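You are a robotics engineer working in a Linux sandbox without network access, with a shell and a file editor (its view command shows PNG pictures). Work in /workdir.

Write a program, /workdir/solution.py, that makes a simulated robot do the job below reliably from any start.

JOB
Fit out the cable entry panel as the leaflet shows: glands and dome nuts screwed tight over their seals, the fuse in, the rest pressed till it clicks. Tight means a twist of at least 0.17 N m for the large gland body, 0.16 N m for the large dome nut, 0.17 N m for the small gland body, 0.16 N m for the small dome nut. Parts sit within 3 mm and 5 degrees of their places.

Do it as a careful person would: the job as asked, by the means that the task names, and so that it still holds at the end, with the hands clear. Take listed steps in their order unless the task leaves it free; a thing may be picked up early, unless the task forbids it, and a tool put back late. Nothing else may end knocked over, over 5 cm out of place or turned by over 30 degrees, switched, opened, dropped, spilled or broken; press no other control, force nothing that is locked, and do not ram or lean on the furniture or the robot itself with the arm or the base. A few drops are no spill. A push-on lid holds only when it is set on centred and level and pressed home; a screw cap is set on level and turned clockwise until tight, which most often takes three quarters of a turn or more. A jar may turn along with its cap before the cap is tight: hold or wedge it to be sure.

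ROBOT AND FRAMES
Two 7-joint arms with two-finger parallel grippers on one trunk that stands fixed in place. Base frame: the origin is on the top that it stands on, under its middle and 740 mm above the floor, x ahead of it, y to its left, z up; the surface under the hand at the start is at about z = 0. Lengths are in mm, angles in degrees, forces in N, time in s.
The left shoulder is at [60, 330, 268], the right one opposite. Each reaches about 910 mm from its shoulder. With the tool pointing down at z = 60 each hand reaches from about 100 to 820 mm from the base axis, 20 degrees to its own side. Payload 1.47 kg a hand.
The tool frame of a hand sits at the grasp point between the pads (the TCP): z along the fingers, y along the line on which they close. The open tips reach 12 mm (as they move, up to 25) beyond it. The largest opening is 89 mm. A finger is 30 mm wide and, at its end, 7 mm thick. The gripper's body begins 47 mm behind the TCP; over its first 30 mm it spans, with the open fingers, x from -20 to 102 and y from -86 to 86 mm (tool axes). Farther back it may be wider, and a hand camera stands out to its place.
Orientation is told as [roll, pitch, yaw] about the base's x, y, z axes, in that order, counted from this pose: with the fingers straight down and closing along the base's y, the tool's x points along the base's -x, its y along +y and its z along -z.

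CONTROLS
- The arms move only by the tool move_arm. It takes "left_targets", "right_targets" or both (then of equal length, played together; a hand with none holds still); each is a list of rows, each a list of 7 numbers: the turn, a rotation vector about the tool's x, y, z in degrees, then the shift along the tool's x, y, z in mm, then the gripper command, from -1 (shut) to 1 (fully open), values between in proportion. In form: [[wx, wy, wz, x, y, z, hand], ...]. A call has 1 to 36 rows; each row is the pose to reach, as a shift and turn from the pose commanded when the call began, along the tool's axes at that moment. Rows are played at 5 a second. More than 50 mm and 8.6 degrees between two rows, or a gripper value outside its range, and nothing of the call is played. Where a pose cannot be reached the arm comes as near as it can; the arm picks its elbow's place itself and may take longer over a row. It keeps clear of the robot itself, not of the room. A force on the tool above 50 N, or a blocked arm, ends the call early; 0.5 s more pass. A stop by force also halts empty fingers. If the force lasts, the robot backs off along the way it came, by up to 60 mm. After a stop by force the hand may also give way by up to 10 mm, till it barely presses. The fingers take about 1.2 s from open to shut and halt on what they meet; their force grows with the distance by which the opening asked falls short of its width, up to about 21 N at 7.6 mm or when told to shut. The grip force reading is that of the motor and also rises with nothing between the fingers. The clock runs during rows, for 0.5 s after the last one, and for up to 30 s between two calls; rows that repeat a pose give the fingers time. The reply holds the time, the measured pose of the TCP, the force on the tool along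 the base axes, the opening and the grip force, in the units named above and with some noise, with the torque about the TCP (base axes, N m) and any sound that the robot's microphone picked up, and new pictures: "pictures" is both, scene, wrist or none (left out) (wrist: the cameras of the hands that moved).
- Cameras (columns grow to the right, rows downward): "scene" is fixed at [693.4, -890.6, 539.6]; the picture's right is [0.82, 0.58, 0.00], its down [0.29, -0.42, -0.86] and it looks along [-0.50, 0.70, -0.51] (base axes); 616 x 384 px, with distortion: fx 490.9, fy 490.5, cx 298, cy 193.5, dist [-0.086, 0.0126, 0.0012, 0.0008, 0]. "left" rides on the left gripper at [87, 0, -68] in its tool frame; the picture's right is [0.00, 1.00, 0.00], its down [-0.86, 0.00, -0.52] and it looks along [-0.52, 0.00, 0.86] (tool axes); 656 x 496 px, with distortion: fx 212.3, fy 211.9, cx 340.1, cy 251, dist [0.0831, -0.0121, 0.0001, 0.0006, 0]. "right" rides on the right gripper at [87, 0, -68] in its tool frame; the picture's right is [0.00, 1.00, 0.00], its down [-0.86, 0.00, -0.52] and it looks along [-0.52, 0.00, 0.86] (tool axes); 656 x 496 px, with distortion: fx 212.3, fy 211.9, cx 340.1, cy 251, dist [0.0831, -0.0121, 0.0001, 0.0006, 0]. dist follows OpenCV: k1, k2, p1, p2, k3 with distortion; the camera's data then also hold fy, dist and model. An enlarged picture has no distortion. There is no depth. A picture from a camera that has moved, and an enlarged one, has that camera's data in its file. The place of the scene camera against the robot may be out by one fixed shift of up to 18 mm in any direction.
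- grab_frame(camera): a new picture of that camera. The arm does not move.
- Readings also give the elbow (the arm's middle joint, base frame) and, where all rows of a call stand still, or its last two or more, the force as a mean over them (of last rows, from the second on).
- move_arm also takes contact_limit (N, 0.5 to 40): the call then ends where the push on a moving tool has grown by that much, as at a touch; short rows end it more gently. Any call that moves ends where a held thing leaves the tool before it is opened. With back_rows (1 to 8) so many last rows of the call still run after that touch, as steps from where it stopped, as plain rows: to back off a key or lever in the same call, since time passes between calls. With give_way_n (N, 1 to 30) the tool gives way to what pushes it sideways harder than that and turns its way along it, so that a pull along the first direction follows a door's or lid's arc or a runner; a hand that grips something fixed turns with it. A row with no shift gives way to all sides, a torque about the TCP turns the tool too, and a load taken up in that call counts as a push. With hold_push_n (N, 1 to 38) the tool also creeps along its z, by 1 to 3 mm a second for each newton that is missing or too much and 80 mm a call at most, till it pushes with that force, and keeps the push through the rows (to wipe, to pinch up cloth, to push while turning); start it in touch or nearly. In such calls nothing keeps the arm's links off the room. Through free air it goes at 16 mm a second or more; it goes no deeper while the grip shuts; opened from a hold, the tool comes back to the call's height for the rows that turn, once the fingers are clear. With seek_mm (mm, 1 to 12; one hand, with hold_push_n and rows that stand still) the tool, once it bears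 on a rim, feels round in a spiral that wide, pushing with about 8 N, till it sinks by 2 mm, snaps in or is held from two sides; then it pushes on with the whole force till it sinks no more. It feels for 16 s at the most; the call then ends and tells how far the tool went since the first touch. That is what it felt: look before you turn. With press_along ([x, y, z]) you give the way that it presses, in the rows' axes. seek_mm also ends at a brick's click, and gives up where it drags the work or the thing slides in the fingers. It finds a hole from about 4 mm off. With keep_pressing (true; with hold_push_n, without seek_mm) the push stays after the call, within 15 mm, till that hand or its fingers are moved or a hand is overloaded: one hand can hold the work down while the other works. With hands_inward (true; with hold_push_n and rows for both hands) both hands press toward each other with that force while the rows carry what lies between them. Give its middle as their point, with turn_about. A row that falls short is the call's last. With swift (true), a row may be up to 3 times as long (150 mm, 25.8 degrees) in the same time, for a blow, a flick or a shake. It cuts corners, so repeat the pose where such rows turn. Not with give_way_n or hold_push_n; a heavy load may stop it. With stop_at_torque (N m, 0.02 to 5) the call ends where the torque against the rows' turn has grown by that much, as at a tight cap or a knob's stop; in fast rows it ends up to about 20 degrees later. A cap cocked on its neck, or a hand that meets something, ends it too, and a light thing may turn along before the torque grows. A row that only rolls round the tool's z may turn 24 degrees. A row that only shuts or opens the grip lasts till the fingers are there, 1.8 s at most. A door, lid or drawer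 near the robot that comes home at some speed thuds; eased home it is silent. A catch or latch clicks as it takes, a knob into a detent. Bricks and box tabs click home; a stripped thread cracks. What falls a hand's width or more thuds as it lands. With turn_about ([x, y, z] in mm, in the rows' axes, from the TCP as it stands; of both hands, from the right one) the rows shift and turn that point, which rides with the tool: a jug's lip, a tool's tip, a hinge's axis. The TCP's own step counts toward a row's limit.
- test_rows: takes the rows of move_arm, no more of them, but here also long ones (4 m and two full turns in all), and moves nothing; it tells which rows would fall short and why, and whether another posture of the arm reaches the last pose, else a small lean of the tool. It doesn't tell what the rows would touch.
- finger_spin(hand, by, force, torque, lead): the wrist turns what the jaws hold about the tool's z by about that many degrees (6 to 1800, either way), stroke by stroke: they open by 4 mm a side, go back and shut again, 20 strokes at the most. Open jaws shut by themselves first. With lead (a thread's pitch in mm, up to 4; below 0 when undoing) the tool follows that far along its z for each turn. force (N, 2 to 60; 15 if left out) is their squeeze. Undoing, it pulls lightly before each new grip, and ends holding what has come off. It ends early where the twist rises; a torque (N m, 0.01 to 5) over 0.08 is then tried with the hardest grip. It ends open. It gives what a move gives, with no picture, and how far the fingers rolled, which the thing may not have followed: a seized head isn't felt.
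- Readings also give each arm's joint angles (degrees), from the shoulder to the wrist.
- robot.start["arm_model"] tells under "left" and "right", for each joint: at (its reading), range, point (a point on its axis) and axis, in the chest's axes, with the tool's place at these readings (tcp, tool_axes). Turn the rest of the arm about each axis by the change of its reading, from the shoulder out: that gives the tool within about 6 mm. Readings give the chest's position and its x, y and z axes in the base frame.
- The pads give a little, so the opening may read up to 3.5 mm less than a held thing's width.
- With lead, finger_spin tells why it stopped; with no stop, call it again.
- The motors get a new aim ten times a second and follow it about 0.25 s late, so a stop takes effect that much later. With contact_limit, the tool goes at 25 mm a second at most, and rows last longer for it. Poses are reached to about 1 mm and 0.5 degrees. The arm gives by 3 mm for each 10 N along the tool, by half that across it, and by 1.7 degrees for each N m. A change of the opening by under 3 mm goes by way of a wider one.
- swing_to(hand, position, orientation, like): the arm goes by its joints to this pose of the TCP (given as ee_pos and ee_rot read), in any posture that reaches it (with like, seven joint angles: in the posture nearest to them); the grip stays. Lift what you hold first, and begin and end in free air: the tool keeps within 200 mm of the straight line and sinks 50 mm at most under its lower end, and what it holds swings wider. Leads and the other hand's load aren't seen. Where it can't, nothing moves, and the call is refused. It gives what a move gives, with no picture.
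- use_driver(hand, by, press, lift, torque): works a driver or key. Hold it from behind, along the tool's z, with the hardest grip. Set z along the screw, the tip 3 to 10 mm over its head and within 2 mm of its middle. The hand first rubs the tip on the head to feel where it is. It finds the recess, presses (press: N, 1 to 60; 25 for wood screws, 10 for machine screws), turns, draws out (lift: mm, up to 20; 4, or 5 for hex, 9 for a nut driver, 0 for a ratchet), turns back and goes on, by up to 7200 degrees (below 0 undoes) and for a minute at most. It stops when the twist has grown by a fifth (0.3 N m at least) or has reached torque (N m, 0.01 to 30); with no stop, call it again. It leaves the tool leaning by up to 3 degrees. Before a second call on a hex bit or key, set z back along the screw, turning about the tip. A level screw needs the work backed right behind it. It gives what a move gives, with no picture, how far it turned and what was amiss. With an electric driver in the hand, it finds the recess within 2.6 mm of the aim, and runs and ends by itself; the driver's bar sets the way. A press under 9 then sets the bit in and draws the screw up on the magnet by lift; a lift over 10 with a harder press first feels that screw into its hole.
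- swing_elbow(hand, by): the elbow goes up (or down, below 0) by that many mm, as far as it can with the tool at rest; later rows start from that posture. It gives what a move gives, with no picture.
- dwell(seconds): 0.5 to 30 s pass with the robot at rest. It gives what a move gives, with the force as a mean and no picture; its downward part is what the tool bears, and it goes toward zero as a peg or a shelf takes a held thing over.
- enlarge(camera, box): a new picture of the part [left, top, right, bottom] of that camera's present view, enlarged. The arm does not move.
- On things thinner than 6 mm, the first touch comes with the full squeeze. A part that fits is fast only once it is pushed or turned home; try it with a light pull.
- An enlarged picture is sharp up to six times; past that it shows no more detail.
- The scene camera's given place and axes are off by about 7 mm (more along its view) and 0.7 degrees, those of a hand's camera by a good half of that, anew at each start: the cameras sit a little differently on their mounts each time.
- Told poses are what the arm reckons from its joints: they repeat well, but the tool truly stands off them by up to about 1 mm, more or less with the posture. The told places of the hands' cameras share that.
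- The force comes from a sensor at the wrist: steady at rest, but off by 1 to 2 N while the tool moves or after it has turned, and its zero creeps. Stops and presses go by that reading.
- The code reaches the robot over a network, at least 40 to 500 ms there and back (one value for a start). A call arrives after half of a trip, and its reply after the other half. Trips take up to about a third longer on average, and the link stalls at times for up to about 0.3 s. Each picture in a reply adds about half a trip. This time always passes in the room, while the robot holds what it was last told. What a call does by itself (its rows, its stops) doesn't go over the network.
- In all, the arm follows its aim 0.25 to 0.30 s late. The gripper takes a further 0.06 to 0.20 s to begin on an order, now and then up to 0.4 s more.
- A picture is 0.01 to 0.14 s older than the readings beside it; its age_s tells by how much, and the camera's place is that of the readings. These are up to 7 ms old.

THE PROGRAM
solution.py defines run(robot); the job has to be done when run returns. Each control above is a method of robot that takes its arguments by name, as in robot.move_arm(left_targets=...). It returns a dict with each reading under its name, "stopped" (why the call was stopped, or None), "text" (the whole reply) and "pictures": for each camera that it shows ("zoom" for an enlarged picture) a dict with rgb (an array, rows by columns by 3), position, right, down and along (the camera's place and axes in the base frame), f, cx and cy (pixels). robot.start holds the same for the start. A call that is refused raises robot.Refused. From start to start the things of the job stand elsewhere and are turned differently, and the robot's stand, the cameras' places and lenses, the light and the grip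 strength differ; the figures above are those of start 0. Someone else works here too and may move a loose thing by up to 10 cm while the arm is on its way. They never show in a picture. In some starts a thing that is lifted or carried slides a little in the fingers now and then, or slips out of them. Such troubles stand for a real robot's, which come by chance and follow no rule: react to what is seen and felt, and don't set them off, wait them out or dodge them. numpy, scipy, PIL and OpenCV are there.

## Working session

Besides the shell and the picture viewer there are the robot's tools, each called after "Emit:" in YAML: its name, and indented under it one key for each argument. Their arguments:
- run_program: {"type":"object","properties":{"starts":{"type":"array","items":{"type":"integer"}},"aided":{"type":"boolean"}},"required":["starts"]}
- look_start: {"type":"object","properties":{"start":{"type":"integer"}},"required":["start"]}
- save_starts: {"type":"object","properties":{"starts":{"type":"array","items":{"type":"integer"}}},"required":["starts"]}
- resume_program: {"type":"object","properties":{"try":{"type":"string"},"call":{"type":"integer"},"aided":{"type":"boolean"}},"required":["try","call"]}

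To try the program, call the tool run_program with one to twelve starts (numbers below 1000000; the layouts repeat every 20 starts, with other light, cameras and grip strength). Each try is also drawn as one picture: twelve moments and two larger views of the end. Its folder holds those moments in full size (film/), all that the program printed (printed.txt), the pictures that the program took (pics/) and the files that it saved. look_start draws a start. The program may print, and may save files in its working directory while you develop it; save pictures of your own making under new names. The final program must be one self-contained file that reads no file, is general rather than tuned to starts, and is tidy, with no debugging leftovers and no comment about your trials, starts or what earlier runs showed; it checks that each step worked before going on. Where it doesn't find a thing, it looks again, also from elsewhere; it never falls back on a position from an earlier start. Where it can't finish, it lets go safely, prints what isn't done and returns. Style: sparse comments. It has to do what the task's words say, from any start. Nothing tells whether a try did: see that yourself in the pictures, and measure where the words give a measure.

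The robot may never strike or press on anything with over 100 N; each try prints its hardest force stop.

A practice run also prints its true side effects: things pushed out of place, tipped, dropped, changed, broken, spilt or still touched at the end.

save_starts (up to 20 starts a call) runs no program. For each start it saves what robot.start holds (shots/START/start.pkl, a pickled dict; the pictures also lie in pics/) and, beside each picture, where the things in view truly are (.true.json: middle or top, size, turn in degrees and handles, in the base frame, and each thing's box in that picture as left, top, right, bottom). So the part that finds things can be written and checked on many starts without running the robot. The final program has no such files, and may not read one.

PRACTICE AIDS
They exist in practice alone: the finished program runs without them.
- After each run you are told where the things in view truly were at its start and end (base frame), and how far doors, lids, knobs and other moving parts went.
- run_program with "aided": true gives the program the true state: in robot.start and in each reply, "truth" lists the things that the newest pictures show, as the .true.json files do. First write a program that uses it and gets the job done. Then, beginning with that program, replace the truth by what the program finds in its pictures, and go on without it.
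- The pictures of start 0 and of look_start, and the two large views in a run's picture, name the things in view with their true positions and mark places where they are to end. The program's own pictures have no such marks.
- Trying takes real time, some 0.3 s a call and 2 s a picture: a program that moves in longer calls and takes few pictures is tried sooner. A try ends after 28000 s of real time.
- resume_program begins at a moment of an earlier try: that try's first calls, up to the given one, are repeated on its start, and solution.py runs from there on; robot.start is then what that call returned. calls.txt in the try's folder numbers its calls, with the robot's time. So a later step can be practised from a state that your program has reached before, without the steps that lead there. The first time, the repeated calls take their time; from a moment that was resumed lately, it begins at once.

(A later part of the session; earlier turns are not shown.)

```bash
cd /workdir; cat src/c_panel.py src/f_room.py src/g_arm.py src/g_table.py
```

```text
# ---------------------------------------------------------------- panel and leaflet

PANEL_TOP = 45.0
HOLES = {
    "M32": ((-85, 4), polygon(15.6)),
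    "M25": ((-18, 4), polygon(12.3)),
    "ON": ((38, 28), polygon(8.0)),
    "230 V": ((92, 28), keyed(14.05, 9.95, 6.0)),
    "FUSE": ((38, -22), polygon(6.6)),
    "DATA": ((92, -24), polygon(10.95)),
}
BOARD = np.array([[210, 0, 0], [210, 135, 265], [-210, 135, 265], [-210, 0, 0]], float)


def panel_rims(holes, spacing=1.5):
    """Edge points of the panel's top face, with the metal on their right."""
    rims = [around(at_height(HOLES[name][1] + HOLES[name][0], 0), spacing) for name in holes]
    starts, ends = np.array([[[-120, 60, 0], [120, -60, 0]], [[120, 60, 0], [-120, -60, 0]]], float)
    rims.append(along(starts, ends, 3 * spacing)[:2])
    return [np.vstack(column) for column in zip(*rims)]


def spread_out(points, poses):
    """Points of a model under each of many poses (x, y, yaw)."""
    flat = (points[:, 0] + 1j * points[:, 1]) * np.exp(1j * np.radians(poses[:, 2:])) + poses[:, :1] + 1j * poses[:, 1:2]
    return np.stack([flat.real, flat.imag, np.broadcast_to(points[:, 2], flat.shape)], -1)


def panel_scores(views, poses):
    inner, outer = [], []
    for centre, outline in HOLES.values():
        radius = np.linalg.norm(outline, axis=1)
        inner.append(centre + polygon(0.45 * radius.min(), 6))
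        outer.append(centre + polygon(radius.max() + 5, 6))
    for side in (-1, 1):
        inner.append(np.c_[np.linspace(-100, 100, 6), np.full(6, 66 * side)])
        outer.append(np.c_[np.linspace(-100, 100, 6), np.full(6, 54 * side)])
    points = spread_out(at_height(np.vstack(inner + outer), PANEL_TOP), poses)
    scores = []
    for view in views:
        red = view.at(np.log(view.rgb[..., 0] + 6), points).reshape(len(poses), 2, -1, 6)
        step = red[:, 1].min(2) - red[:, 0].mean(2)
        scores.append(np.nan_to_num(np.clip(step / 0.4, -0.5, 1)).mean(1))
    return np.max(scores, axis=0)


def find_panel(views):
    """Tries the hole pattern in every direction from each yellow patch that may be a clamp."""
    best, best_score = None, 0.55
    yaws = np.arange(-180, 180, 2.0)
    heading = np.c_[np.cos(np.radians(yaws)), np.sin(np.radians(yaws))]
    for view in views:
        light, red, blue = np.moveaxis(view.tones, 2, 0)
        yellow = (blue < -0.4) & (red > 0.05) & (red < 0.55) & (light > -0.6)
        _, _, stats, centres = cv2.connectedComponentsWithStats(yellow.astype(np.uint8))
        for area, centre in zip(stats[1:, 4], centres[1:]):
            clamp = view.cast(centre, PANEL_TOP + 4)[0]
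            if not 150 < area * view.pixel_size(clamp) ** 2 < 3000 or np.linalg.norm(clamp) > 1000:
                continue
            poses = np.vstack([np.c_[clamp[:2] + 142 * end * heading, yaws] for end in (-1, 1)])
            nudges = grid([-4, -2, 0, 2, 4], [-4, -2, 0, 2, 4], [-1, 0, 1])
            poses = (poses[np.argsort(-panel_scores([view], poses))[:3], None] + nudges).reshape(-1, 3)
            scores = panel_scores([view], poses)
            if scores.max() > best_score:
                best, best_score = poses[scores.argmax()], scores.max()
    trace("panel", best, best_score)
    return None if best is None else level([*best[:2], PANEL_TOP], best[2])


def hides_wall(points, tangents, pose, view):
    """Rim points behind which the sheet's own thickness does not show."""
    return (np.cross(UP, tangents) * unit(pose.inverse()(view.pose.p) - points)).sum(1) < 0.12


def calibrate(views, panel):
    """The hand camera's mount error and the panel's pose, from views taken all round."""
    points, tangents = panel_rims(HOLES)
    centres = at_height([centre for centre, _ in HOLES.values()], 0)

    def pose_of(x):
        return level([x[7], x[8], PANEL_TOP], x[9])

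    def model(x, view):
        def place(x, points):
            view.remount(x[:7])
            return pose_of(x)(points)
        keep = hides_wall(points, tangents, pose_of(x), view)
        return points[keep], tangents[keep], place

    guess = np.r_[np.zeros(7), panel.p[:2], panel.yaw]
    spread = np.array([5, 5, 5, 0.7, 0.7, 0.7, 0.2, 15, 15, 4])
    poses = guess[7:] + grid(np.arange(-22, 23, 2), np.arange(-22, 23, 2), np.arange(-3, 4))
    sightings = []
    for view in views:
        view.remount(guess[:7])
        scores = panel_scores([view], poses)
        if scores.max() > 0.6:
            *place, yaw = poses[scores > scores.max() - 0.03].mean(0)
            sightings.append((view, view.project(level([*place, PANEL_TOP], yaw)(centres))))

    def misses(x):
        pixels = [(view.project(model(x, view)[2](x, centres)) - seen) * view.pixel_size(panel.p)
                  for view, seen in sightings]
        return np.nan_to_num(np.r_[np.ravel(pixels) / 3, (x - guess) / spread])

    start = least_squares(misses, guess, loss="soft_l1", x_scale=spread).x
    x, support = align(views, model, guess, spread, (4, 3, 2, 1, 0.6, 0.6), start)
    trace("calibration", x, support)
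    return x[:7], pose_of(x), support


def find_leaflet(views, panel):
    """The pose of the leaflet's lower edge: a white sheet leaning away from the panel."""
    u = np.linspace(-190, 190, 9)
    v = np.linspace(0.08, 0.5, 4)[:, None]
    inner = np.vstack([np.c_[u, np.full(9, 5), np.full(9, 10)]] +
                      [v * BOARD[1] * [0, 1, 1] + [side * 198, 0, 0] for side in (-1, 1)])
    outer = np.vstack([np.c_[u, np.full(9, -12), np.zeros(9)]] +
                      [v * BOARD[1] * [0, 1, 1] + [side * 224, 0, 0] for side in (-1, 1)])
    papers = [view.matter * np.clip(view.tones[..., 0] / 0.2 + 0.5, 0, 1) for view in views]

    def best_of(poses, blur):
        points = spread_out(np.vstack([inner, outer]), poses)
        total = 0
        for view, paper in zip(views, papers):
            seen = view.at(cv2.GaussianBlur(paper, (0, 0), blur), points)
            total = total + np.nan_to_num(seen[:, :len(inner)] - seen[:, len(inner):]).mean(1)
        return poses[np.argsort(-total)[:5]], total.max() / len(views)

    places = grid(np.arange(-300, 301, 25), np.arange(80, 400, 12), np.arange(-42, 43, 6))
    poses, _ = best_of(np.c_[panel(at_height(places[:, :2], 0))[:, :2], places[:, 2] + panel.yaw], 3)
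    nudges = grid(np.arange(-15, 16, 5), np.arange(-15, 16, 5), np.arange(-4, 5, 2))
    poses, score = best_of((poses[:, None] + nudges).reshape(-1, 3), 2)
    if score < 0.15:
        return None
    points, tangents = along(BOARD[[3, 0, 2]], BOARD[[0, 1, 3]], 8)[:2]
    x, support = align(views, lambda x, view: (points, tangents, lambda x, p: level([x[0], x[1], 0], x[2])(p)),
                       poses[0], [8, 8, 2], (10, 6, 4))
    trace("leaflet", x, score, support)
    return level([x[0], x[1], 0], x[2])


# ---------------------------------------------------------------- clearance

Box = namedtuple("Box", "pose half rounding")


def block(pose, low, high, rounding=0.0):
    low, high = np.array(low, float), np.array(high, float)
    return Box(pose @ level((low + high) / 2), (high - low) / 2, rounding)


def column(pose, radius, height):
    return block(pose, [-radius, -radius, 0], [radius, radius, height], radius)


def solid_of(box):
    return Solid(*(box.pose(at_height(rectangle(*box.half[:2]), side * box.half[2])) for side in (-1, 1)))


def distance(box, points):
    """From each point to the box; below 0 inside."""
    pose, half, rounding = box
    x, y, z = np.moveaxis(np.abs((points - pose.p) @ pose.R) - half + [rounding, rounding, 0], -1, 0)
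    side = np.hypot(np.maximum(x, 0), np.maximum(y, 0)) + np.minimum(np.maximum(x, y), 0) - rounding
    return np.hypot(np.maximum(side, 0), np.maximum(z, 0)) + np.minimum(np.maximum(side, z), 0)


def skin(low, high, spacing):
    points = grid(*[np.linspace(a, b, 2 + int((b - a) / spacing)) for a, b in zip(low, high)])
    return points[(np.isclose(points, low) | np.isclose(points, high)).any(1)]


def tip_reach(opening):
    """How far the finger tips stand out beyond the TCP."""
    return np.sqrt(55.0 ** 2 - (opening / 2 - 8.935) ** 2) - 30.04


def finger_blocks(opening):
    """Opposite corners of the boxes that make up both fingers, in tool axes."""
    tip, y = tip_reach(opening), opening / 2
    half = [([-15, y, tip - 18], [15, y + 7.5, tip]), ([-15, y, tip - 48], [15, y + 15, tip - 18]),
            ([-15, y, tip - 100], [15, y + 41, tip - 48])]
    return half + [([a[0], -b[1], a[2]], [b[0], -a[1], b[2]]) for a, b in half]


HAND_BODY = np.vstack([skin([-38, -60, -170], [38, 60, -70], 26), skin([66, -18, -92], [108, 18, -47], 19),
                       skin([-45, -45, -290], [45, 45, -195], 46)])
GROUND = block(level([0, 0, 0]), [-2000, -2000, -50], [2000, 2000, 0])
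TRUNK = [
    column(level([0, 0, 0]), 47, 86),
    block(level([0, 0, 0]), [-118, -31, 80], [78, 31, 106]),
    column(Pose(100 * UP, turn("y", -14)), 22, 700),
    column(level([60, 330, 0]), 66, 330),
    column(level([60, -330, 0]), 66, 330),
    column(level([0, 335, 0]), 48, 90),
    column(level([0, -335, 0]), 48, 90),
]


def hand_points(opening):
    fingers = [skin(low, high, 9 if high[2] > 0 else 16) for low, high in finger_blocks(opening)]
    return np.vstack(fingers + [HAND_BODY])


def fixture_boxes(panel):
    boxes = [block(panel, [-135, -60, -45], [135, 60, 0]), block(panel, [-157, -56, -45], [157, 56, -1]),
             block(panel, [-184, -13, -45], [184, 13, -36])]
    for end in (-1, 1):
        clamp = panel @ level([143 * end, 0, 0])
        boxes += [block(clamp, [-18, -15, 0], [18, 15, 4.5]), column(clamp @ level([4 * end, 0, 0]), 6, 9)]
    return boxes


def leaflet_boxes(leaflet):
    sheet = leaflet @ Pose(np.zeros(3), turn("x", -27))
    return [block(sheet, [-213, -2, 0], [213, 172, 299]), block(leaflet, [-900, 290, 0], [900, 400, 900])]


def clearances(boxes, poses, points):
    """The least distance of the hand's points from each box (rows) in each pose (columns)."""
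    cloud = np.stack([pose(points) for pose in poses])
    return np.array([distance(box, cloud).min(1) for box in boxes])


# ---------------------------------------------------------------- arm

class Arm:
    """One arm, moved in the base frame. It keeps track of the commanded pose, from which rows count."""

    def __init__(self, robot, side):
        self.robot, self.side = robot, side
        self.sign = 1 if side == "left" else -1
        self.shoulder = np.array([60.0, 330.0 * self.sign, 0.0])
        self.snaps = self.pops = 0
        self.read(robot.start)
        self.asked = self.opening
        self.aim, self.fixes = self.pose, 1
        self.lens = View(robot.start["pictures"][side])
        self.seat = self.pose.inverse() @ self.lens.told
        self.mount = np.zeros(7)

    def read(self, reply):
        def reading(name):
            return np.array(reply[f"{self.side}_{name}"], float)
        self.pose = Pose(reading("ee_pos"), turn("xyz", reading("ee_rot")) @ DOWN)
        self.force, self.moment = reading("contact_force"), reading("moment")
        self.opening, self.joints = float(reading("opening")), reading("joint angles")
        self.stopped = reply["stopped"] or ""
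        self.short = "out of reach" in reply["text"]
        for line in reply["text"].splitlines():
            if line.startswith("heard:"):
                self.snaps += line.count("snap")
                self.pops += line.count("pop")
        keep("reply", self, reply)

    @property
    def clicks(self):
        """How many catches have been heard to take and not to come loose again."""
        return self.snaps - self.pops

    def azimuth(self, point):
        return bearing(point - self.shoulder)

    def twist(self, pose):
        """The hand's turn on the arm: 0 with the camera on the side away from the shoulder."""
        return wrap(pose.yaw - self.azimuth(pose.p) - 180)

    def wound(self):
        wrist = self.sign * self.joints[6]
        return wrist + wrap(self.twist(self.aim) - wrist)

    def posed(self, point, twist):
        return hanging(point, self.azimuth(point) + 180 + twist)

    def rows(self, poses, opening=None):
        grip = np.clip((self.asked if opening is None else opening) / 44.4 - 1, -1, 1)
        rows, last = [], np.zeros(3)
        for pose in poses:
            step = self.aim.inverse() @ pose
            vector = spin_of(step.R)
            last = min((vector + 360 * k * unit(vector) for k in (0, -1, 1)), key=lambda v: np.linalg.norm(v - last))
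            rows.append([*map(float, last), *map(float, step.p), float(grip)])
        return rows

    def reaches(self, poses, opening=None):
        poses = poses[::-1][::len(poses) // 24 + 1][::-1]
        try:
            reply = self.robot.test_rows(**{f"{self.side}_targets": self.rows(poses, opening)})
        except self.robot.Refused:
            return False
        return "fall short" not in reply["text"]

    def play(self, poses, **options):
        self.read(self.robot.move_arm(**{f"{self.side}_targets": self.rows(poses)}, pictures="none", **options))
        path, self.aim = [self.aim] + poses, poses[-1]
        trace("   move", len(poses), options, self)
        if self.short or "hold_push_n" in options:
            self.aim, self.fixes = self.pose, 0
        elif self.stopped:
            path = [a.toward(b, share) for a, b in zip(path, path[1:]) for share in np.linspace(0, 1, 12)]
            self.aim, self.fixes = min(path, key=self.pose.apart), min(self.fixes, 1)
        return not (self.stopped or self.short)

    def line(self, goal, step=45.0, start=None):
        start = self.aim if start is None else start
        angle = np.linalg.norm(spin_of(start.R.T @ goal.R))
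        count = int(np.ceil(max(np.linalg.norm(goal.p - start.p) / step, angle / 8, 1e-3)))
        return [start.toward(goal, k / count) for k in range(1, count + 1)]

    def follow(self, poses, **options):
        return all(self.play(poses[k:k + 36], **options) for k in range(0, len(poses), 36))

    def glide(self, poses):
        """Moves through free air, settles, and corrects the idea of the commanded pose by the reading."""
        if not self.follow(poses + poses[-1:]):
            return False
        self.fixes = 1 if self.aim.apart(self.pose) > 2.5 else min(self.fixes + 1, 6)
        self.aim = self.aim.toward(self.pose, 1 / self.fixes)
        return True

    def go(self, goal, step=45.0):
        for _ in range(3):
            if self.glide(self.line(goal, step)):
                if self.aim.apart(goal) < 1.6:
                    return True
            elif "left the tool" not in self.stopped:
                break
        return False

    def jaws(self, opening):
        self.asked = opening
        self.play([self.aim])

    def lower(self, depth, limit, step=1.0):
        """Goes straight down. False if it met more than limit newtons on the way."""
        poses = self.line(self.aim.shifted(-depth * UP), step)
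        return self.follow(poses + poses[-1:], contact_limit=limit)

    def lift(self, height, step=30.0):
        return self.go(self.aim.shifted(height * UP), step)

    def roll(self, angle, lead=0.0, rate=23.0, rest=0, **options):
        """Turns the hand clockwise, as seen from above, sinking by lead mm a turn."""
        shares = np.linspace(0, 1, int(np.ceil(abs(angle) / rate)) + 1)[1:]
        poses = [self.aim @ level(lead * angle / 360 * share * UP, angle * share) for share in shares]
        return self.follow(poses + poses[-1:] * rest, **options)

    def view_of(self, picture):
        view = View(picture, self.mount, self.lens.table)
        # The camera's place is taken from the hand's, so that what is seen and what is moved share one frame.
        view.hand = Pose(self.pose.p, view.told.R @ self.seat.R.T)
        view.told = view.hand @ self.seat
        view.remount(self.mount)
        view.fingers = [block(view.hand, *corners) for corners in finger_blocks(self.opening)]
        keep("picture", self, picture, view)
        return view

    def picture(self):
        return self.view_of(self.robot.grab_frame(camera=self.side)["pictures"][self.side])

    def close_up(self, points):
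        """An enlarged picture that takes in these points."""
        self.lens.told = self.pose @ self.seat
        self.lens.remount(self.mount)
        pixels = np.clip(np.nan_to_num(self.lens.project(points)), 0, self.lens.size - 1)
        half = np.clip((pixels.max(0) - pixels.min(0)) / 2, [55, 42], self.lens.size / 2)
        middle = np.clip((pixels.max(0) + pixels.min(0)) / 2, half, self.lens.size - half)
        box = [float(value) for value in np.r_[middle - half, middle + half]]
        return self.view_of(self.robot.enlarge(camera=self.side, box=box)["pictures"]["zoom"])


# ---------------------------------------------------------------- what stands on the table

CELL = 2.0
RACK = Shape(prism(0, 16, rectangle(60, 20)), period=180)
SOCKETS = ([-40, 0, 4], [0, 0, 4], [40, 0, 4])


class Thing:
    """A loose thing as seen from high up, with the parts that it has turned out not to be."""

    def __init__(self, foot, radius, tone, doubt):
        self.foot, self.radius, self.tone, self.doubt = foot, radius, tone, doubt
        self.is_not = set()

    def box(self):
        return column(level(self.foot), self.radius + 3, 37 if self.foot[2] else 32)

    def unlike(self, part):
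        racked = part.shape.height > 30.5
        size = 0 if self.foot[2] else abs(self.radius - 0.45 * part.shape.across(0)) / 6
        return tone_gap(self.tone, part.tone) + size + (racked != bool(self.foot[2])) + self.doubt


def tone_gap(a, b):
    return np.linalg.norm(np.subtract(a, b) / [0.5, 0.25, 0.25])


def rack_box(rack):
    return block(rack, [-60, -20, 0], [60, 20, 15.8])


def shroud(box):
    """Points all round a box."""
    ring = polygon(1, 24) @ turn("z", 7.5)[:2, :2]
    ring = box.rounding * ring + np.sign(ring) * (box.half[:2] - box.rounding)
    return box.pose(np.vstack([at_height(ring, z) for z in np.linspace(-1, 1, 12) * box.half[2]]))


def blind(view, boxes):
    """A picture that is NaN where the boxes are in the way, and 0 elsewhere."""
    mask = np.zeros(view.size[::-1], np.uint8)
    for box in boxes:
        pixels = view.project(shroud(box))
        pixels = pixels[np.isfinite(pixels).all(1)]
        if len(pixels) > 2:
            cv2.fillConvexPoly(mask, cv2.convexHull(np.clip(pixels, -3000, 3000).astype(np.int32)), 1)
    return np.where(cv2.dilate(mask, np.ones((3, 3))), np.nan, 0).astype(np.float32)


def disc(radius):
    return cv2.getStructuringElement(cv2.MORPH_ELLIPSE, (2 * round(radius / CELL) + 1,) * 2)


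def find_rack(taken, places):
    """The block with three sockets: the best match of its rectangle in the map of taken places."""
    offsets = at_height(grid(*[np.arange(-37, 38) * CELL] * 2), 0)
    best, best_score = None, 0.6
    for yaw in np.arange(0, 180, 3.0):
        gap = distance(block(level([0, 0, 0], yaw), [-60, -20, -99], [60, 20, 99]), offsets).reshape(75, 75)
        inside, border = gap < -1, (gap > 1) & (gap < 11)
        scores = cv2.filter2D(taken, -1, (inside / inside.sum() - border / border.sum()).astype(np.float32))
        if scores.max() > best_score:
            best, best_score = level(places[np.unravel_index(scores.argmax(), scores.shape)] * [1, 1, 0], yaw), scores.max()
    trace("rack", best, best_score)
    return best


def take_stock(views, boxes, middle):
    """Carves away all places where some view shows bare table. Returns the rack and the things that are left."""
    steps = np.arange(-500, 501, CELL)
    places = at_height(grid(middle[0] + steps, middle[1] + steps), 10).reshape(len(steps), len(steps), 3)
    blinds = [blind(view, boxes + view.fingers) for view in views]
    seen = np.array([view.at(view.matter + mask, places) for view, mask in zip(views, blinds)])
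    taken = np.nan_to_num(np.fmin.reduce(seen)) > 0.4
    taken &= (np.linalg.norm(places - middle, axis=2) < 500) & (places[..., 0] > -90)
    for box in boxes:
        taken[taken] = distance(box, places[taken]) > 3
    taken = ndimage.binary_fill_holes(cv2.morphologyEx(taken.astype(np.uint8), cv2.MORPH_CLOSE, disc(4)))
    tones = [view.tones + mask[..., None] for view, mask in zip(views, blinds)]

    def thing_at(foot, radius, z):
        points = foot + at_height(np.vstack([polygon(0.55 * radius, 12), polygon(0.8 * radius, 12)]), z)
        samples = np.vstack([view.at(tone, points) for view, tone in zip(views, tones)] + [np.zeros(3)])
        doubt = max(0.0, np.linalg.norm(foot - middle) - 380, 20 - foot[0]) / 60
        return Thing(foot, radius, np.nanmedian(samples, axis=0), doubt)

    things = []
    rack = find_rack(taken.astype(np.float32), places)
    if rack is not None:
        things += [thing_at(rack(socket), radius, 30) for socket, radius in zip(SOCKETS, (8, 3, 8))]
        taken &= distance(rack_box(rack), places) > 5
    depth = cv2.GaussianBlur(ndimage.distance_transform_edt(taken) * CELL, (0, 0), 1)
    while depth.max() > 4 and len(things) < 60:
        peak = np.unravel_index(depth.argmax(), depth.shape)
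        radius, reach = depth[peak] + 0.7, np.linalg.norm(places - places[peak], axis=2)
        centre = places[(reach < radius + 4) & taken].mean(0)
        things.append(thing_at(centre * [1, 1, 0], radius, 12))
        depth[reach < radius + 9] = 0
    return rack, things
```

```bash
cd /workdir; cat src/h_cell.py src/z_run.py dev/hooks.py dev/mode.py dev/build.sh
```

```text
# ---------------------------------------------------------------- the work place

MAX_TWIST = 165.0
SURVEY = [(430, -10, 0), (430, -55, 0), (430, -90, 0), (430, 35, 0)]


class Cell:
    """The working arm with what it knows of its surroundings."""

    def __init__(self, robot):
        self.robot = robot
        self.arm = self.panel = self.leaflet = self.rack = None
        self.things = []
        self.fitted = []

    def fixtures(self):
        return TRUNK + fixture_boxes(self.panel) + leaflet_boxes(self.leaflet)

    def boxes(self, without=None):
        """All obstacles, but for one loose thing or what is fitted in one hole."""
        boxes = self.fixtures() + [thing.box() for thing in self.things if thing is not without]
        boxes += [column(pose, part.shape.radius, part.shape.height) for part, pose in self.fitted if part.hole != without]
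        return boxes if self.rack is None else boxes + [rack_box(self.rack)]

    def look(self, points, without=None):
        """A close-up of the points that knows what may hide them."""
        view = self.arm.close_up(points)
        boxes = view.fingers + ([] if self.rack is None else [rack_box(self.rack)])
        view.screens = [solid_of(box) for box in boxes + fixture_boxes(self.panel.shifted(-0.6 * UP))[:2]]
        for part, pose in self.fitted:
            if part is not without and np.linalg.norm(pose.p - points.mean(0)) < 90:
                view.screens += part.shape.placed(pose)
        return view

    def handiest(self, hands, opening, without=None, twist=None, least=0.3):
        """The hand poses that leave room all round, in order of how much, and of how little the wrist must turn."""
        arm, boxes, points = self.arm, self.boxes(without) + [GROUND], hand_points(opening)
        gaps = np.min([clearances(boxes, [hand.shifted(z * UP) for hand in hands], points) for z in (0, 40, 90)], axis=0)
        twists = np.array([arm.twist(hand) for hand in hands])
        wrists = np.array([np.linalg.norm((hand([0, 0, -280]) - arm.shoulder)[:2]) for hand in hands])
        cost = (np.clip(8 - gaps[:-1], 0, None) ** 2).sum(0) + np.clip(215 - wrists, 0, None) / 3
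        cost += np.abs(twists - (arm.wound() if twist is None else twist)) / 40 + [abs(180 - hand.tilt) / 10 for hand in hands]
        cost += np.clip(np.abs(twists) - 135, 0, None) / 5 if twist is None else 0
        # The robot itself refuses what would touch its own body.
        possible = (gaps[len(TRUNK):].min(0) > least) & (np.abs(twists) <= MAX_TWIST) & (wrists > 183)
        return [hands[k] for k in np.argsort(cost) if possible[k]]

    def routes(self, goal):
        """Ways to a pose, lowest first: up, across straight or in an arc, and down."""
        arm = self.arm
        ends = arm.aim, goal
        twists = arm.wound(), arm.twist(goal)
        leans = [hanging(pose.p, pose.yaw).inverse() @ pose for pose in ends]
        radii = [np.linalg.norm((pose.p - arm.shoulder)[:2]) for pose in ends]
        lowest = max(pose.p[2] for pose in ends)
        shares = np.linspace(0, 1, 200)

        def between(first, last):
            return np.linspace(first, last, len(shares))

        angles = np.radians(between(*(arm.azimuth(pose.p) for pose in ends)))
        ways = [between(arm.aim.p, goal.p)[:, :2] - arm.shoulder[:2]]
        for pull in (0, 70, 140, -90):
            ways.append((between(*radii) - pull * np.sin(np.pi * shares))[:, None] * np.c_[np.cos(angles), np.sin(angles)])
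        for z in [lowest] + [z for z in (125, 150, 190, 250, 330) if z > lowest + 10]:
            for way in ways:
                if np.linalg.norm(way, axis=1).min() < min(*radii, 230) - 15:
                    continue
                turns = np.hypot(np.diff(bearing(way.T) + between(*twists)), leans[0].apart(leans[1]) / len(shares))
                cost = np.r_[0, np.cumsum(np.maximum(np.linalg.norm(np.diff(way, axis=0), axis=1) / 45, turns / 8) + 1e-6)]
                across = [arm.posed(arm.shoulder + [*(np.interp(share, shares, axis) for axis in way.T), z],
                                    np.interp(share, [0, 1], twists)) @ leans[0].toward(leans[1], share)
                          for share in np.interp(np.linspace(0, cost[-1], int(cost[-1]) + 2), cost, shares)]
                up = arm.line(across[0]) if z > arm.aim.p[2] + 3 else []
                down = arm.line(goal, start=across[-1]) if z > goal.p[2] + 0.01 else []
                yield up, across[1:], down

    def way_to(self, goal, load=None, onward=None):
        """The first clear way to the goal from which the arm can also go on straight to the onward pose."""
        arm, boxes = self.arm, self.boxes() + [GROUND]
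        points = hand_points(arm.opening) if load is None else np.vstack([hand_points(arm.opening), load])
        ends = clearances(boxes, [arm.aim, goal], points).min(1)
        margins = np.minimum(12.0, ends - 0.25 * np.abs(ends) - 0.5)
        sequel = [] if onward is None else arm.line(onward, start=goal)
        refusals = 0
        for up, across, down in self.routes(goal):
            poses = up + across + down
            between = [a.toward(b, 0.5) for a, b in zip([arm.aim] + poses, poses)]
            if (clearances(boxes, poses + between, points).min(1) >= margins).all():
                if arm.reaches(poses + sequel):
                    trace("  way to", goal.p, arm.twist(goal), "at", across[0].p[2])
                    return poses
                refusals += 1
                if refusals > 5:
                    break
        trace("  no way to", goal.p, arm.twist(goal), refusals)
        return None

    def travel(self, goal, onward=None):
        way = self.way_to(goal, onward=onward)
        return way is not None and self.arm.glide(way)

    def overhead(self, radius, azimuth, twist):
        """Swings high above everything to a survey pose and takes a picture."""
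        arm = self.arm
        if arm.aim.p[2] < 335:
            arm.lift(340 - arm.aim.p[2], 45)
        goal = arm.posed(arm.shoulder + level([0, 0, 340], arm.sign * azimuth)([radius, 0, 0]), twist)
        for up, across, down in self.routes(goal):
            if arm.reaches(up + across + down):
                arm.glide(up + across + down)
                break
        return arm.picture()

    def choose_arm(self):
        """Takes the arm nearer to the panel and lifts the other out of the way."""
        arms = [Arm(self.robot, side) for side in ("left", "right")]
        panel = find_panel([View(picture) for picture in self.robot.start["pictures"].values()])
        for arm in arms:
            arm.go(Pose(np.r_[arm.aim.p[:2], 380.0], arm.aim.R))
        for twist in (0, 90, -90):
            if panel is None:
                for arm in arms:
                    arm.roll(arm.wound() - twist, rest=1)
                scene = View(self.robot.grab_frame(camera="scene")["pictures"]["scene"])
                panel = find_panel([arm.picture() for arm in arms] + [scene])
        if panel is None:
            raise Trouble("the panel was not found")
        self.arm, idle = sorted(arms, key=lambda arm: np.linalg.norm(panel.p - arm.shoulder))
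        outward = unit((idle.aim.p - idle.shoulder) * [1, 1, 0])
        idle.go(Pose(idle.shoulder + 330 * outward + 780 * UP, spin(90 * np.cross(outward, UP)) @ idle.aim.R))

    def get_bearings(self):
        """Finds panel and leaflet and calibrates the hand camera on the panel's holes."""
        arm = self.arm
        arm.jaws(0)
        views = [self.overhead(*pose) for pose in SURVEY]
        arm.lens.table = np.median([view.table_colour() for view in views], axis=0)
        for view in views:
            view.table = arm.lens.table
        for extra in ((360, -30, 90), (360, -30, -90), None):
            self.panel = find_panel(views)
            if self.panel is not None:
                arm.mount, self.panel, support = calibrate(views, self.panel)
                self.leaflet = find_leaflet(views, self.panel)
                if self.leaflet is not None and support > 0.4:
                    break
            if extra is None:
                raise Trouble("the panel and the leaflet could not be made out")
            views.append(self.overhead(*extra))
        corners = self.panel(at_height(rectangle(118, 68), 0))
        for z in (135, 170):
            near = []
            for twist in (-135, -45, 45, 135):
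                goal = arm.posed(self.panel.p, twist)
                if self.travel(arm.posed(np.r_[goal([-50, 0, 0])[:2], z], twist)):
                    near.append(arm.close_up(corners))
            arm.mount, self.panel, support = calibrate(views + near, self.panel)
            if len(near) > 2 and support > 0.6:
                for view in views:
                    view.remount(arm.mount)
                return self.take_in(views)
        raise Trouble("the hand camera could not be calibrated")

    def take_in(self, views):
        self.rack, self.things = None, []
        self.rack, self.things = take_stock(views, self.boxes(), self.panel.p)
        trace("stock", len(self.things), [(thing.foot[:2].round(), round(thing.radius)) for thing in self.things])

    def survey(self, poses):
        self.arm.lift(max(0.0, 340 - self.arm.aim.p[2]), 45)
        self.arm.jaws(0)
        self.take_in([self.overhead(*pose) for pose in poses])


def run(robot):
    robot = Spy(robot)  # dev
    job = Job(robot)
    try:
        job.choose_arm()
        job.get_bearings()
        keep("setup", job)
        for part in chosen(robot):
            job.fit(part)
    except (Trouble, robot.Refused) as trouble:
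        trace("TROUBLE", trouble)
        print(f"Stopped: {trouble}")
    try:
        job.withdraw()
    except (Trouble, robot.Refused) as trouble:
        print(f"While withdrawing: {trouble}")
    done = [part.name for part, _ in job.fitted]
    missing = [f"the {part.name} is not fitted" for part in PARTS if part.name not in done] + job.doubts
    print("Not done: " + "; ".join(missing) if missing else "The panel is fitted out.")
    keep("end", job)


# ---- dev hooks
import pickle, builtins, time
LOG=open('log.txt','w'); DEV={'t':0,'truth':{},'n':0,'data':[]}
def fmt(x):
    if isinstance(x,Arm):
        a=x; ex=[l[:130] for l in DEV.get('text','').split('\n') if not l.startswith(('left_','right_','t:','chest','left joints','right joints','stopped','stops so'))]
        return f"p{fmt(a.pose.p)} e{fmt(a.pose.p-a.aim.p)} yaw{a.pose.yaw%360:.1f} F{fmt(a.force)} M{a.moment[2]:.2f} o{a.opening} q7 {a.joints[6]} {a.stopped[:18]+a.stopped[28:90]} {ex or ''}"
    if isinstance(x,Pose): return f"<{fmt(x.p)} y{wrap(x.yaw):.1f} t{min(x.tilt,180-x.tilt):.1f}>"
    if isinstance(x,(np.ndarray,np.floating,float)): return str(np.round(np.asarray(x,float),2).tolist()).replace(', ',',')
    if isinstance(x,(list,tuple)): return '['+','.join(fmt(v) for v in x)+']'
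    if isinstance(x,dict): return '{'+','.join(f'{k}:{fmt(v)}' for k,v in x.items())+'}' if x else ''
    return str(x)
def trace(*a): builtins.print(f"{DEV['t']:.0f}",*map(fmt,a),file=LOG,flush=True)
def keep(kind,*a):
    if kind=='reply':
        r=a[1]; DEV['t']=r['t']; DEV['text']=r['text']
        for t in r.get('truth') or []: DEV['truth'][t['name']]=t
    if kind=='picture':
        DEV['n']+=1; DEV['last']=dict(a[1],position=a[2].told.p); DEV['arm']=a[0]; DEV['view']=a[2]
    if kind=='case':
        pickle.dump(dict(zip(('tag','name','extra'),a),picture=DEV['last'],mount=DEV['arm'].mount,table=DEV['arm'].lens.table,hand=tuple(DEV['view'].hand),opening=DEV['arm'].opening,truth=DEV['truth'].get(a[1]),t=DEV['t']),open('cases.pkl','ab'))
    if kind=='setup':
        c=a[0]; arm=c.arm
        pickle.dump(dict(mount=arm.mount,panel=tuple(c.panel),leaflet=tuple(c.leaflet),truth=dict(DEV['truth']),side=arm.side,table=arm.lens.table,opening=0),open('setup.pkl','wb'))
    if kind=='fitted' and a[1].kind in('body','nut') and DEV['truth']:
        a[0].arm.picture(); trace(' YAWS',{n[:9]:t['yaw'] for n,t in DEV['truth'].items() if 'body' in n or 'nut' in n})
    if kind=='end' and 'END' in globals(): END(a[0])
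def truth(part,pose):
    t=DEV['truth'].get(part.name)
    if not t or DEV.get('seen',{}).get(part.name)!=DEV['n']: return ''
    h=t['size'][2]; e=pose([0,0,h/2])-t['centre']
    return f"TRUTH e{fmt(e)} foot{t['foot_top_z'][0]} yaw{t['yaw']} eyaw{wrap(pose.yaw-t['yaw'],part.shape.period or 1e-9):.1f} tilt{t['tilt']}"
class Spy:
    def __init__(s,r): s.r=r; s.start=r.start; s.Refused=r.Refused
    def __getattr__(s,n):
        f=getattr(s.r,n)
        def g(**k):
            r=f(**k)
            for t in r.get('truth') or []: DEV['truth'][t['name']]=t; DEV.setdefault('seen',{})[t['name']]=DEV['n']+(n in('enlarge','grab_frame'))
            if n=='test_rows' and 'fall short' in r['text']: trace('   test:',r['text'][:150])
            return r
        return g
def chosen(robot):
    return PARTS
#!/bin/bash
# build.sh [experiment.py]
cd /workdir; cat src/[a-y]_*.py dev/hooks.py dev/mode.py ${1:-src/z_run.py} > solution.py; python3 -c "import ast;ast.parse(open('solution.py').read())"
```

```bash
cd /workdir; cat src/i_job.py
```

```text
# ---------------------------------------------------------------- the job

PITCH = 1.5
TIGHT = 0.36
# For each kind of part: how far above its seat it stops, by how much that may be off, the push, and the shifts
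# along the tool's x at which it is tried. Those with a single try are felt into place instead.
INSERTION = {"body": (6, 1.8, 4.5, (0, 0.7, -0.7)), "nut": (6, 3, 4.5, (0, 0.7, -0.7)),
             "seal": (1, 2, 8, (0,)), "snap": (0, 2.5, 8, (0,)),
             "fuse": (2.5, 3, 7, (0.4, 1.1, -0.3)), "cap": (1.3, 2.5, 4, (0, 0.7, -0.7))}
OTHER_SURVEY = [(330, 30, 60), (330, -20, 60), (330, -65, 60), (380, -100, -40), (520, -45, -90), (520, 0, -60)]


Grip = namedtuple("Grip", "hand angle width opening plain")


class Setback(Exception):
    """A step went wrong in a way that starting over with the part may mend."""


def tone_of(shape, pose, view):
    top = shape.solids[-1].high
    return np.nanmedian(view.at(view.tones, pose(around(top * [0.85, 0.85, 1], 1.5)[0])), axis=0)


def recognise(part, view, foot, reach):
    """The pose of the part if it stands upright near this place, and how well it agrees with the view."""
    shape, steps = part.shape, np.linspace(-reach, reach, 2 * int(reach / 0.9) + 1)
    poses = [level(foot, yaw) for yaw in np.arange(0, shape.period or 1, 6)]
    pose, _ = search(shape, [view], poses, grid(steps, steps, [0]), 0.7)
    pose, support = refine(shape, [view], pose, [2, 2, 0.5, 0, 0, 4 if shape.period else 0])
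    gap = np.nan_to_num(tone_gap(tone_of(shape, pose, view), part.tone), nan=9.0)
    return pose, support - 0.4 * max(0.0, gap - 1)


def measure_held(shape, view, guess):
    """The pose of a part in the fingers, where it may have slid and tipped between the pads."""
    closing = view.hand.R[:, 1]
    middle = guess([0, 0, shape.height / 2])
    across = unit(np.cross(closing, middle - view.pose.p))
    frame = Pose(middle, np.c_[across, closing, np.cross(across, closing)])
    pose, support = refine(shape, [view], guess, [1, 0.6, 0, 0.7, 1.5, 0.7], frame=frame)
    if support < 0.55:
        poses = [frame @ Pose(np.zeros(3), turn("y", angle)) @ frame.inverse() @ guess for angle in range(-24, 25, 4)]
        shifts = grid(np.arange(-8, 8.1, 0.5), [-0.5, 0, 0.5], np.arange(-8, 8.1, 2)) @ frame.R.T
        start, _ = search(shape, [view], poses, shifts, 0.5)
        slid, better = refine(shape, [view], guess, [4, 0.6, 3, 0.7, 8, 0.7], (1, 0.6, 0.4), frame, start)
        if better > support + 0.1:
            return slid, better
    return pose, support


class Job(Cell):
    def __init__(self, robot):
        super().__init__(robot)
        self.part = self.held = None
        self.width = 0.0
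        self.snagged = False
        self.clicks = 0
        self.doubts = []

    # ------------------------------------------------------------ fetching

    def hover(self, thing, part):
        """Brings the camera as nearly over the thing as it can go and looks at it."""
        arm = self.arm
        width = part.shape.across(0)
        grip = thing.foot + (part.tips + tip_reach(width)) * UP
        hands = self.handiest([arm.posed(grip, twist) for twist in range(-165, 166, 15)], width + 12, thing)
        others = [arm.posed(grip, twist) for twist in (0, 60, -60, 120, -120)]
        for hand in hands[:4] + others:
            for offset, z in ((87, 125), (87, 175), (45, 135), (45, 200)):
                goal = Pose(np.r_[hand([-offset, 0, 0])[:2], z + thing.foot[2]], hand.R)
                clear = clearances(self.boxes(), [goal], hand_points(arm.opening)).min() > 12
                if clear and abs(arm.twist(goal) - arm.twist(hand)) < 60 and self.travel(goal):
                    side = 66 if thing.radius < 4 else 36
                    return self.look(thing.foot + grid([-side, side], [-side, side], [0, 32]))
        return None

    def examine(self, thing, part):
        """The part's pose and the view of it if the thing is that part. Notes what else it is or is not."""
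        view = self.hover(thing, part)
        thing.is_not.add(part.name)
        if view is None:
            return None, None
        reach = 9.0
        if thing.foot[2] and thing.radius < 4:
            steps = np.arange(-6, 6.1)
            rack, _ = search(RACK, [view], [self.rack @ level([0, 0, 0], yaw) for yaw in range(-4, 5)],
                             grid(steps, steps, [0]), 1.0)
            thing.foot, reach = rack(SOCKETS[1]), 2.0
        done = [fitted.name for fitted, _ in self.fitted]
        kin = [other for other in PARTS if other.name not in done and (other.kind == "fuse") == (part.kind == "fuse")]
        results = [recognise(other, view, thing.foot, reach) for other in kin]
        best = int(np.argmax([support for _, support in results]))
        pose, support = results[best]
        trace(" examine", thing.foot, kin[best].name, support, truth(kin[best], pose))
        keep("case", "high", part.name, thing.foot)
        if support < 0.38:
            return None, None
        thing.foot, thing.radius = np.r_[pose.p[:2], thing.foot[2]], kin[best].shape.radius - 2
        thing.is_not, thing.doubt = {other.name for other in PARTS if other is not kin[best]}, -5.0
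        self.things = [other for other in self.things
                       if other is thing or np.linalg.norm(other.foot - thing.foot) > thing.radius + 6]
        return (pose, view) if kin[best] is part else (None, view)

    def find(self, part):
        """Goes through the likely things; surveys the table anew when they turn out to be elsewhere."""
        for survey in (None, SURVEY, OTHER_SURVEY):
            if survey:
                self.survey(survey)
            for thing in sorted(self.things, key=lambda thing: thing.unlike(part))[:6]:
                if part.name not in thing.is_not and thing.unlike(part) < 3.5:
                    pose, view = self.examine(thing, part)
                    if pose is not None:
                        return thing, pose, view
                    if view is None and not survey:
                        break
        raise Trouble(f"the {part.name} was not found standing on the table")

    def grips(self, part, pose, thing):
        """Ways to grip the part, best first. Those that are not plain only serve to move it to a better spot."""
        shape = part.shape
        squares = {0: [range(0, 360, 15)], 60: [range(0, 360, 60)], 360: [(0, 180), (90, 270)]}[shape.period]
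        plain = [level([0, 0, -part.tips])]
        raised = max(part.tips, min(10, shape.height - 4))
        awkward = [level([offset, 0, -raised]) @ leaning(lean) for lean in (0, 12, 22, -15) for offset in (0, -7, 7)]
        for styles, margin, least in [(plain, 11, 1.5), (awkward, 10, 1.5), (awkward, 6, 0.3)][self.snagged:]:
            for skews in ((0,), (-10, 10), (-20, 20)) if shape.period else ((0,),):
                for angles in squares:
                    width = shape.across(angles[0])
                    opening = shape.across(angles[0] + skews[0]) + margin
                    hands = [hanging(np.r_[pose.p[:2], thing.foot[2]], pose.yaw + angle + skew) @ style
                             @ level(-tip_reach(width) * UP) for angle in angles for skew in skews for style in styles]
                    for hand in self.handiest(hands, opening, thing, least=least)[:5]:
                        angle = min(angles, key=lambda angle: abs(wrap(hand.yaw - pose.yaw - angle)))
                        seated = hanging(self.hole(part).p, self.panel.yaw + angle)
                        if styles is awkward or shape.period < 360 or abs(self.arm.twist(seated)) < MAX_TWIST - 5:
                            yield Grip(hand, angle, width, opening, styles is plain)

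    def fetch(self, part):
        """Takes the part in the fingers. False if the grip will not do for fitting it."""
        arm, shape = self.arm, part.shape
        thing, seen, high = self.find(part)
        rise = shape.height + 12 - part.tips
        for grip in self.grips(part, seen, thing):
            if abs(arm.asked - grip.opening) > 1:
                arm.jaws(grip.opening)
            if self.travel(grip.hand.shifted(rise * UP), onward=grip.hand):
                break
        else:
            raise Trouble(f"the {part.name} is out of reach")
        trace(" grip", grip, arm.twist(grip.hand))
        low = self.look(shape.box(seen, 5))
        spread = [1.5, 1.5, 0.7, 0, 0, 2 if shape.period else 0]
        pose, _ = refine(shape, [high, low], seen, spread)
        pose, support = refine(shape, [low], pose, [0.6, 0.6, 0.3, 0, 0, spread[5] / 2])
        trace(" low", support, pose.p - seen.p, truth(part, pose))
        keep("case", "low", part.name, tuple(pose))
        if support < 0.3:
            raise Setback("it is no longer where it was seen")
        hand = grip.hand.shifted((pose.p - seen.p) * [1, 1, 0])
        self.snagged = not (arm.go(hand.shifted((rise - 8) * UP)) and arm.lower(rise - 8, 6, 3))
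        if self.snagged:
            arm.lift(rise)
            raise Setback("the fingers could not get down beside it")
        arm.jaws(0)
        arm.play([arm.aim])
        if not -4 < arm.opening - grip.width < 1.5 or arm.opening < 1.5:
            arm.jaws(grip.opening)
            arm.lift(rise)
            raise Setback("the fingers did not close on it")
        held = arm.pose.inverse() @ level(pose.p, arm.pose.yaw - grip.angle)
        self.held, self.width = Pose(held.p * [1, 0, 1], held.R), grip.width
        self.things.remove(thing)
        return grip.plain

    def set_down(self, part):
        """Stands the held part on a free patch of table that is easy to reach."""
        arm, shape = self.arm, part.shape
        steps = np.arange(-240, 241, 20)
        spots = at_height(self.panel.p[:2] + grid(steps, steps), 0)
        room = np.min([distance(box, spots + 5 * UP) for box in self.boxes()], axis=0)
        cost = np.clip(90 - room, 0, None) + np.clip(abs(np.linalg.norm(spots - arm.shoulder, axis=1) - 400) - 110, 0, None)
        cost += np.clip(110 - spots[:, 0], 0, None) + np.linalg.norm(spots - arm.aim.p, axis=1) / 30
        yaw = (Pose(np.zeros(3), DOWN) @ self.held).yaw
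        for spot in spots[np.argsort(cost)[:24:3]]:
            hands = [level(spot, arm.posed(spot, twist).yaw + yaw) @ self.held.inverse() for twist in range(-150, 151, 30)]
            for hand in self.handiest(hands, self.width + 10)[:3]:
                way = self.way_to(hand.shifted(12 * UP), self.held(shape.corners), hand)
                if way is not None and arm.glide(way):
                    arm.lower(16, 4.5)
                    arm.jaws(self.width + 10)
                    self.held = None
                    arm.lift(shape.height + 25)
                    self.things.append(Thing(spot, shape.radius, part.tone, -5.0))
                    return
        raise Trouble(f"the {part.name} could not be put down")

    # ------------------------------------------------------------ bringing it to its place

    def hole(self, part):
        return self.panel @ level([*HOLES[part.hole][0], 0])

    def check_grip(self):
        if self.arm.opening < max(self.width - 5, 1.5):
            self.held = None
            raise Setback("it slipped out of the fingers")

    def carry(self, part, poses):
        """Takes the held part to the first of these poses that it can, about 10 mm over its opening."""
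        arm = self.arm
        for _ in range(3):
            for pose in poses:
                hand = pose @ self.held.inverse()
                above = hand.shifted((part.entry + 10 - part.seat) * UP)
                way = self.way_to(above, self.held(part.shape.corners), hand)
                if way is not None:
                    break
            else:
                raise Trouble(f"the place of the {part.name} is out of reach")
            arrived = arm.glide(way)
            self.check_grip()
            if arrived:
                return pose
        raise Setback("the arm was stopped on the way")

    def seats(self, part):
        """The ways in which the part can sit in its place, handiest first."""
        arm, hole = self.arm, self.hole(part)
        point = np.r_[hole.p[:2], part.seat]
        if part.shape.period == 360:
            return [level(point, hole.yaw)]
        offset = Pose(np.zeros(3), DOWN) @ self.held
        poses = [level(point, arm.posed(point, twist).yaw + offset.yaw) for twist in range(-150, 151, 15)]
        hands = [pose @ self.held.inverse() for pose in poses]
        hands = self.handiest(hands, self.width + 10, part.hole, 150 if part.shape.period else None)
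        return [hand @ self.held for hand in hands]

    def line_up(self, part, seat):
        """Measures the part in the fingers and the opening under it in one view. Returns the seat as seen."""
        arm, shape = self.arm, part.shape
        stack = [(other, pose) for other, pose in self.fitted if other.hole == part.hole]
        base, base_pose = stack[0] if stack else (None, self.hole(part))
        socket = base.shape if stack else Shape(prism(-0.02, 0, HOLES[part.hole][1]))
        points = np.vstack([shape.box(arm.pose @ self.held, 4), socket.box(base_pose, 2)])
        view = self.look(points, base)
        guess = view.hand @ self.held
        pose, support = measure_held(shape, view, guess)
        trace(" in hand", support, view.hand.R.T @ (pose.p - guess.p), spin_of(view.hand.R.T @ pose.R @ guess.R.T @ view.hand.R), truth(part, pose))
        keep("case", "held", part.name, (tuple(self.held), tuple(base_pose)))
        self.held = view.hand.inverse() @ pose
        view.screens += shape.placed(pose)
        found, support = refine(socket, [view], base_pose, [0.5, 0.5, 0, 0, 0, 2 if socket.period else 0], (1, 0.6, 0.4))
        trace(" socket", support, found.p - base_pose.p, found.p - self.hole(part).p)
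        return level(np.r_[(found.p if support > 0.3 else seat.p)[:2], part.seat], seat.yaw)

    def foot_height(self):
        return (self.arm.pose @ self.held).p[2]

    def insert(self, part):
        """Lowers the held part into or onto its place, as far as it goes without turning. Returns its seat."""
        arm = self.arm
        stop, slack, force, shifts = INSERTION[part.kind]
        seat = self.carry(part, self.seats(part))
        for attempt in range(4):
            seat = self.line_up(part, seat)
            for shift in shifts:
                hand = seat @ self.held.inverse() @ level([shift, 0, 0])
                arm.go(hand.shifted((part.entry + 3 - part.seat) * UP))
                arm.lower(arm.aim.p[2] - hand.p[2] - stop + 1.5, force)
                trace(" inserted", self.foot_height() - part.seat - stop, arm.clicks)
                if len(shifts) == 1 and self.foot_height() > part.seat + stop + slack:
                    arm.play([arm.aim] * 2, hold_push_n=8, seek_mm=2 + attempt)
                    trace(" sought", self.foot_height() - part.seat - stop, arm.clicks, (arm.pose @ self.held).p - seat.p)
                self.check_grip()
                if self.foot_height() < part.seat + stop + slack:
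                    return seat
            arm.go(hand.shifted((part.entry + 10 - part.seat) * UP), 10)
            self.check_grip()
        raise Setback("it does not go into its place")

    def let_go(self, rest):
        """Takes the push off the part and opens the fingers."""
        arm = self.arm
        push = arm.force[2] - rest[2]
        if push > 6:
            arm.play([arm.aim.shifted(max(1.2, 0.3 * push) * UP)] * 2)
        arm.jaws(self.width + 10)
        self.held = None

    # ------------------------------------------------------------ making it fast

    def inspect(self, part, guess, rises, yaws=(0,)):
        """The pose of a part in its place, which may stand higher or be turned. It is looked at from up to three sides."""
        arm, shape = self.arm, part.shape
        for _ in range(3):
            view = self.look(np.vstack([shape.box(guess.shifted(rise * UP), 4) for rise in (min(rises), max(rises))]))
            poses = [guess @ level([0, 0, 0], yaw) for yaw in yaws]
            pose, _ = search(shape, [view], poses, np.outer(rises, UP), 0.5)
            pose, support = refine(shape, [view], pose, [0.3, 0.3, 1.5, 0, 0, 3 if shape.period else 0], (1, 0.6, 0.4))
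            trace(" inspect", support, pose, "proud", pose.p[2] - part.seat, truth(part, pose))
            keep("case", "placed", part.name, tuple(guess))
            if support > 0.3:
                return pose
            arm.roll(60 * np.sign(arm.wound()), rest=1)
        raise Setback("it is not in its place")

    def wind(self, part, guess):
        """With open fingers, turns the hand back and sets it square on the flats. Returns the part's pose."""
        arm = self.arm
        grip = (part.tips + tip_reach(self.width)) * UP
        centred = hanging(guess.p + grip, arm.aim.yaw)
        if arm.pose.apart(centred) > 1.6:
            arm.go(centred)
        arm.roll(-60 * ((155 - arm.wound()) // 60), rest=1)
        pose = self.inspect(part, guess, np.arange(-1.5, 9, 0.4) + part.seat - guess.p[2], range(-30, 30, 4))
        yaw = arm.aim.yaw + wrap(pose.yaw - arm.aim.yaw, 60) - 0.5
        yaw -= 60 * (arm.wound() + yaw - arm.aim.yaw > MAX_TWIST)
        pose = level(np.r_[guess.p[:2], pose.p[2]], yaw)
        arm.go(hanging(pose.p + grip, yaw))
        return pose

    def tighten(self, part):
        """Turns on in small steps with the hardest grip until the twist at rest shows that it is tight."""
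        arm = self.arm
        arm.play([arm.aim] * 2)
        rest = arm.moment[2]
        arm.jaws(0)
        for _ in range(12):
            arm.roll(1.0 if part.kind == "body" else 3.0, PITCH, rest=2)
            if arm.moment[2] - rest >= TIGHT:
                return True
        return False

    def screw(self, part, seat):
        arm = self.arm
        start = arm.aim @ self.held
        turns = [level(-PITCH * angle / 360 * UP, -angle) for angle in range(8, 121, 8)]
        arm.play([start @ step @ self.held.inverse() for step in turns], stop_at_torque=0.5)
        pose = level(np.r_[seat.p[:2], np.clip(self.foot_height(), part.seat + 4.5, part.seat + 6.5)])
        arm.jaws(self.width + 11)
        self.held = None
        resisted = False
        for _ in range(14):
            pose = self.wind(part, pose)
            proud, twist = pose.p[2] - part.seat, arm.wound()
            tight = resisted and self.tighten(part)
            if not tight:
                arm.jaws(self.width - 3)
                resisted = not arm.roll(min(twist + 150, 300), PITCH, 23 if proud > 2 else 9, rest=1, stop_at_torque=0.25)
                resisted |= arm.opening > self.width + 1.5
            arm.jaws(self.width + 11)
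            pose = level(pose.p - PITCH * (twist - arm.wound()) / 360 * UP, arm.pose.yaw)
            if tight:
                if proud > 1.8:
                    raise Trouble(f"the {part.name} binds before it is down")
                return level(seat.p, pose.yaw)
        raise Trouble(f"the {part.name} does not get tight")

    def press(self, part, pose, forces, opening=0.0):
        """Presses the part down with the finger tips, harder each time, until a click is heard."""
        arm, snaps = self.arm, self.arm.snaps
        arm.go(hanging(pose([0, 0, part.shape.height + tip_reach(opening) + 4]), arm.aim.yaw), 15)
        arm.jaws(opening)
        arm.lower(pose.p[2] - part.seat + 7.5, 4)
        # The arm gives outward as it pushes, so the push leans toward the shoulder.
        way = unit(0.28 * unit((arm.shoulder - pose.p) * [1, 1, 0]) - UP)
        for force in forces:
            if arm.snaps > snaps or not arm.play([arm.aim] * 5, hold_push_n=force, press_along=(way @ arm.aim.R).tolist()):
                break
        trace(" pressed", part.name, force, arm.snaps, arm.pops)
        arm.go(arm.aim.shifted(-10 * way), 5)
        arm.jaws(self.width + 10)

    def seat_it(self, part, seat, rest):
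        """Lets go of a part that is pushed in, and presses it until it is seen and heard to be home."""
        arm, latches = self.arm, part.kind in ("snap", "cap")
        self.let_go(rest)
        above = hanging(seat([0, 0, part.shape.height + 14 + tip_reach(0)]), arm.aim.yaw)
        for forces in ((7, 9, 11), (9, 11, 13), (10, 13, 16), (12, 16, 21), None):
            arm.go(above, 15)
            pose = self.inspect(part, seat, np.arange(-1.2, 10, 0.4))
            proud = pose.p[2] - part.seat
            if proud < 3 and arm.clicks > self.clicks if latches else proud < 1.6:
                break
            if forces is None:
                if proud > 2.5:
                    raise Trouble(f"the {part.name} does not go home")
                self.doubts += [f"the {part.name} was not heard to click home"] if latches else []
                break
            self.press(part, pose, forces)
            if part.kind == "cap" and arm.pops and arm.clicks <= self.clicks:
                # The holder under the cap has come loose, and only takes again when it is pressed itself.
                holder, base = next(item for item in self.fitted if item[0].hole == part.hole)
                self.press(holder, base, forces, self.width + 0.6)
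        self.clicks = arm.clicks if latches else self.clicks
        return seat

    def fit(self, part):
        self.part = part
        for _ in range(7):
            try:
                trace("=====", part.name)
                if not self.fetch(part):
                    self.set_down(part)
                    continue
                rest = self.arm.force
                seat = self.insert(part)
                pose = self.screw(part, seat) if part.kind in ("body", "nut") else self.seat_it(part, seat, rest)
                self.fitted.append((part, pose))
                self.arm.lift(max(0.0, part.seat + part.shape.height + 40 - self.arm.aim.p[2]))
                keep("fitted", self, part)
                return
            except Setback as setback:
                trace("SETBACK", part.name, setback)
                print(f"{part.name}: {setback}; trying again")
                if self.held is not None:
                    self.set_down(part)
                else:
                    self.survey(SURVEY)
        raise Trouble(f"the {part.name} could not be fitted")

    def withdraw(self):
        """Puts down whatever is still in the fingers and lifts the hand clear."""
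        if self.held is not None:
            self.set_down(self.part)
        if self.arm is not None:
            self.arm.lift(max(0.0, 220 - self.arm.aim.p[2]))
```

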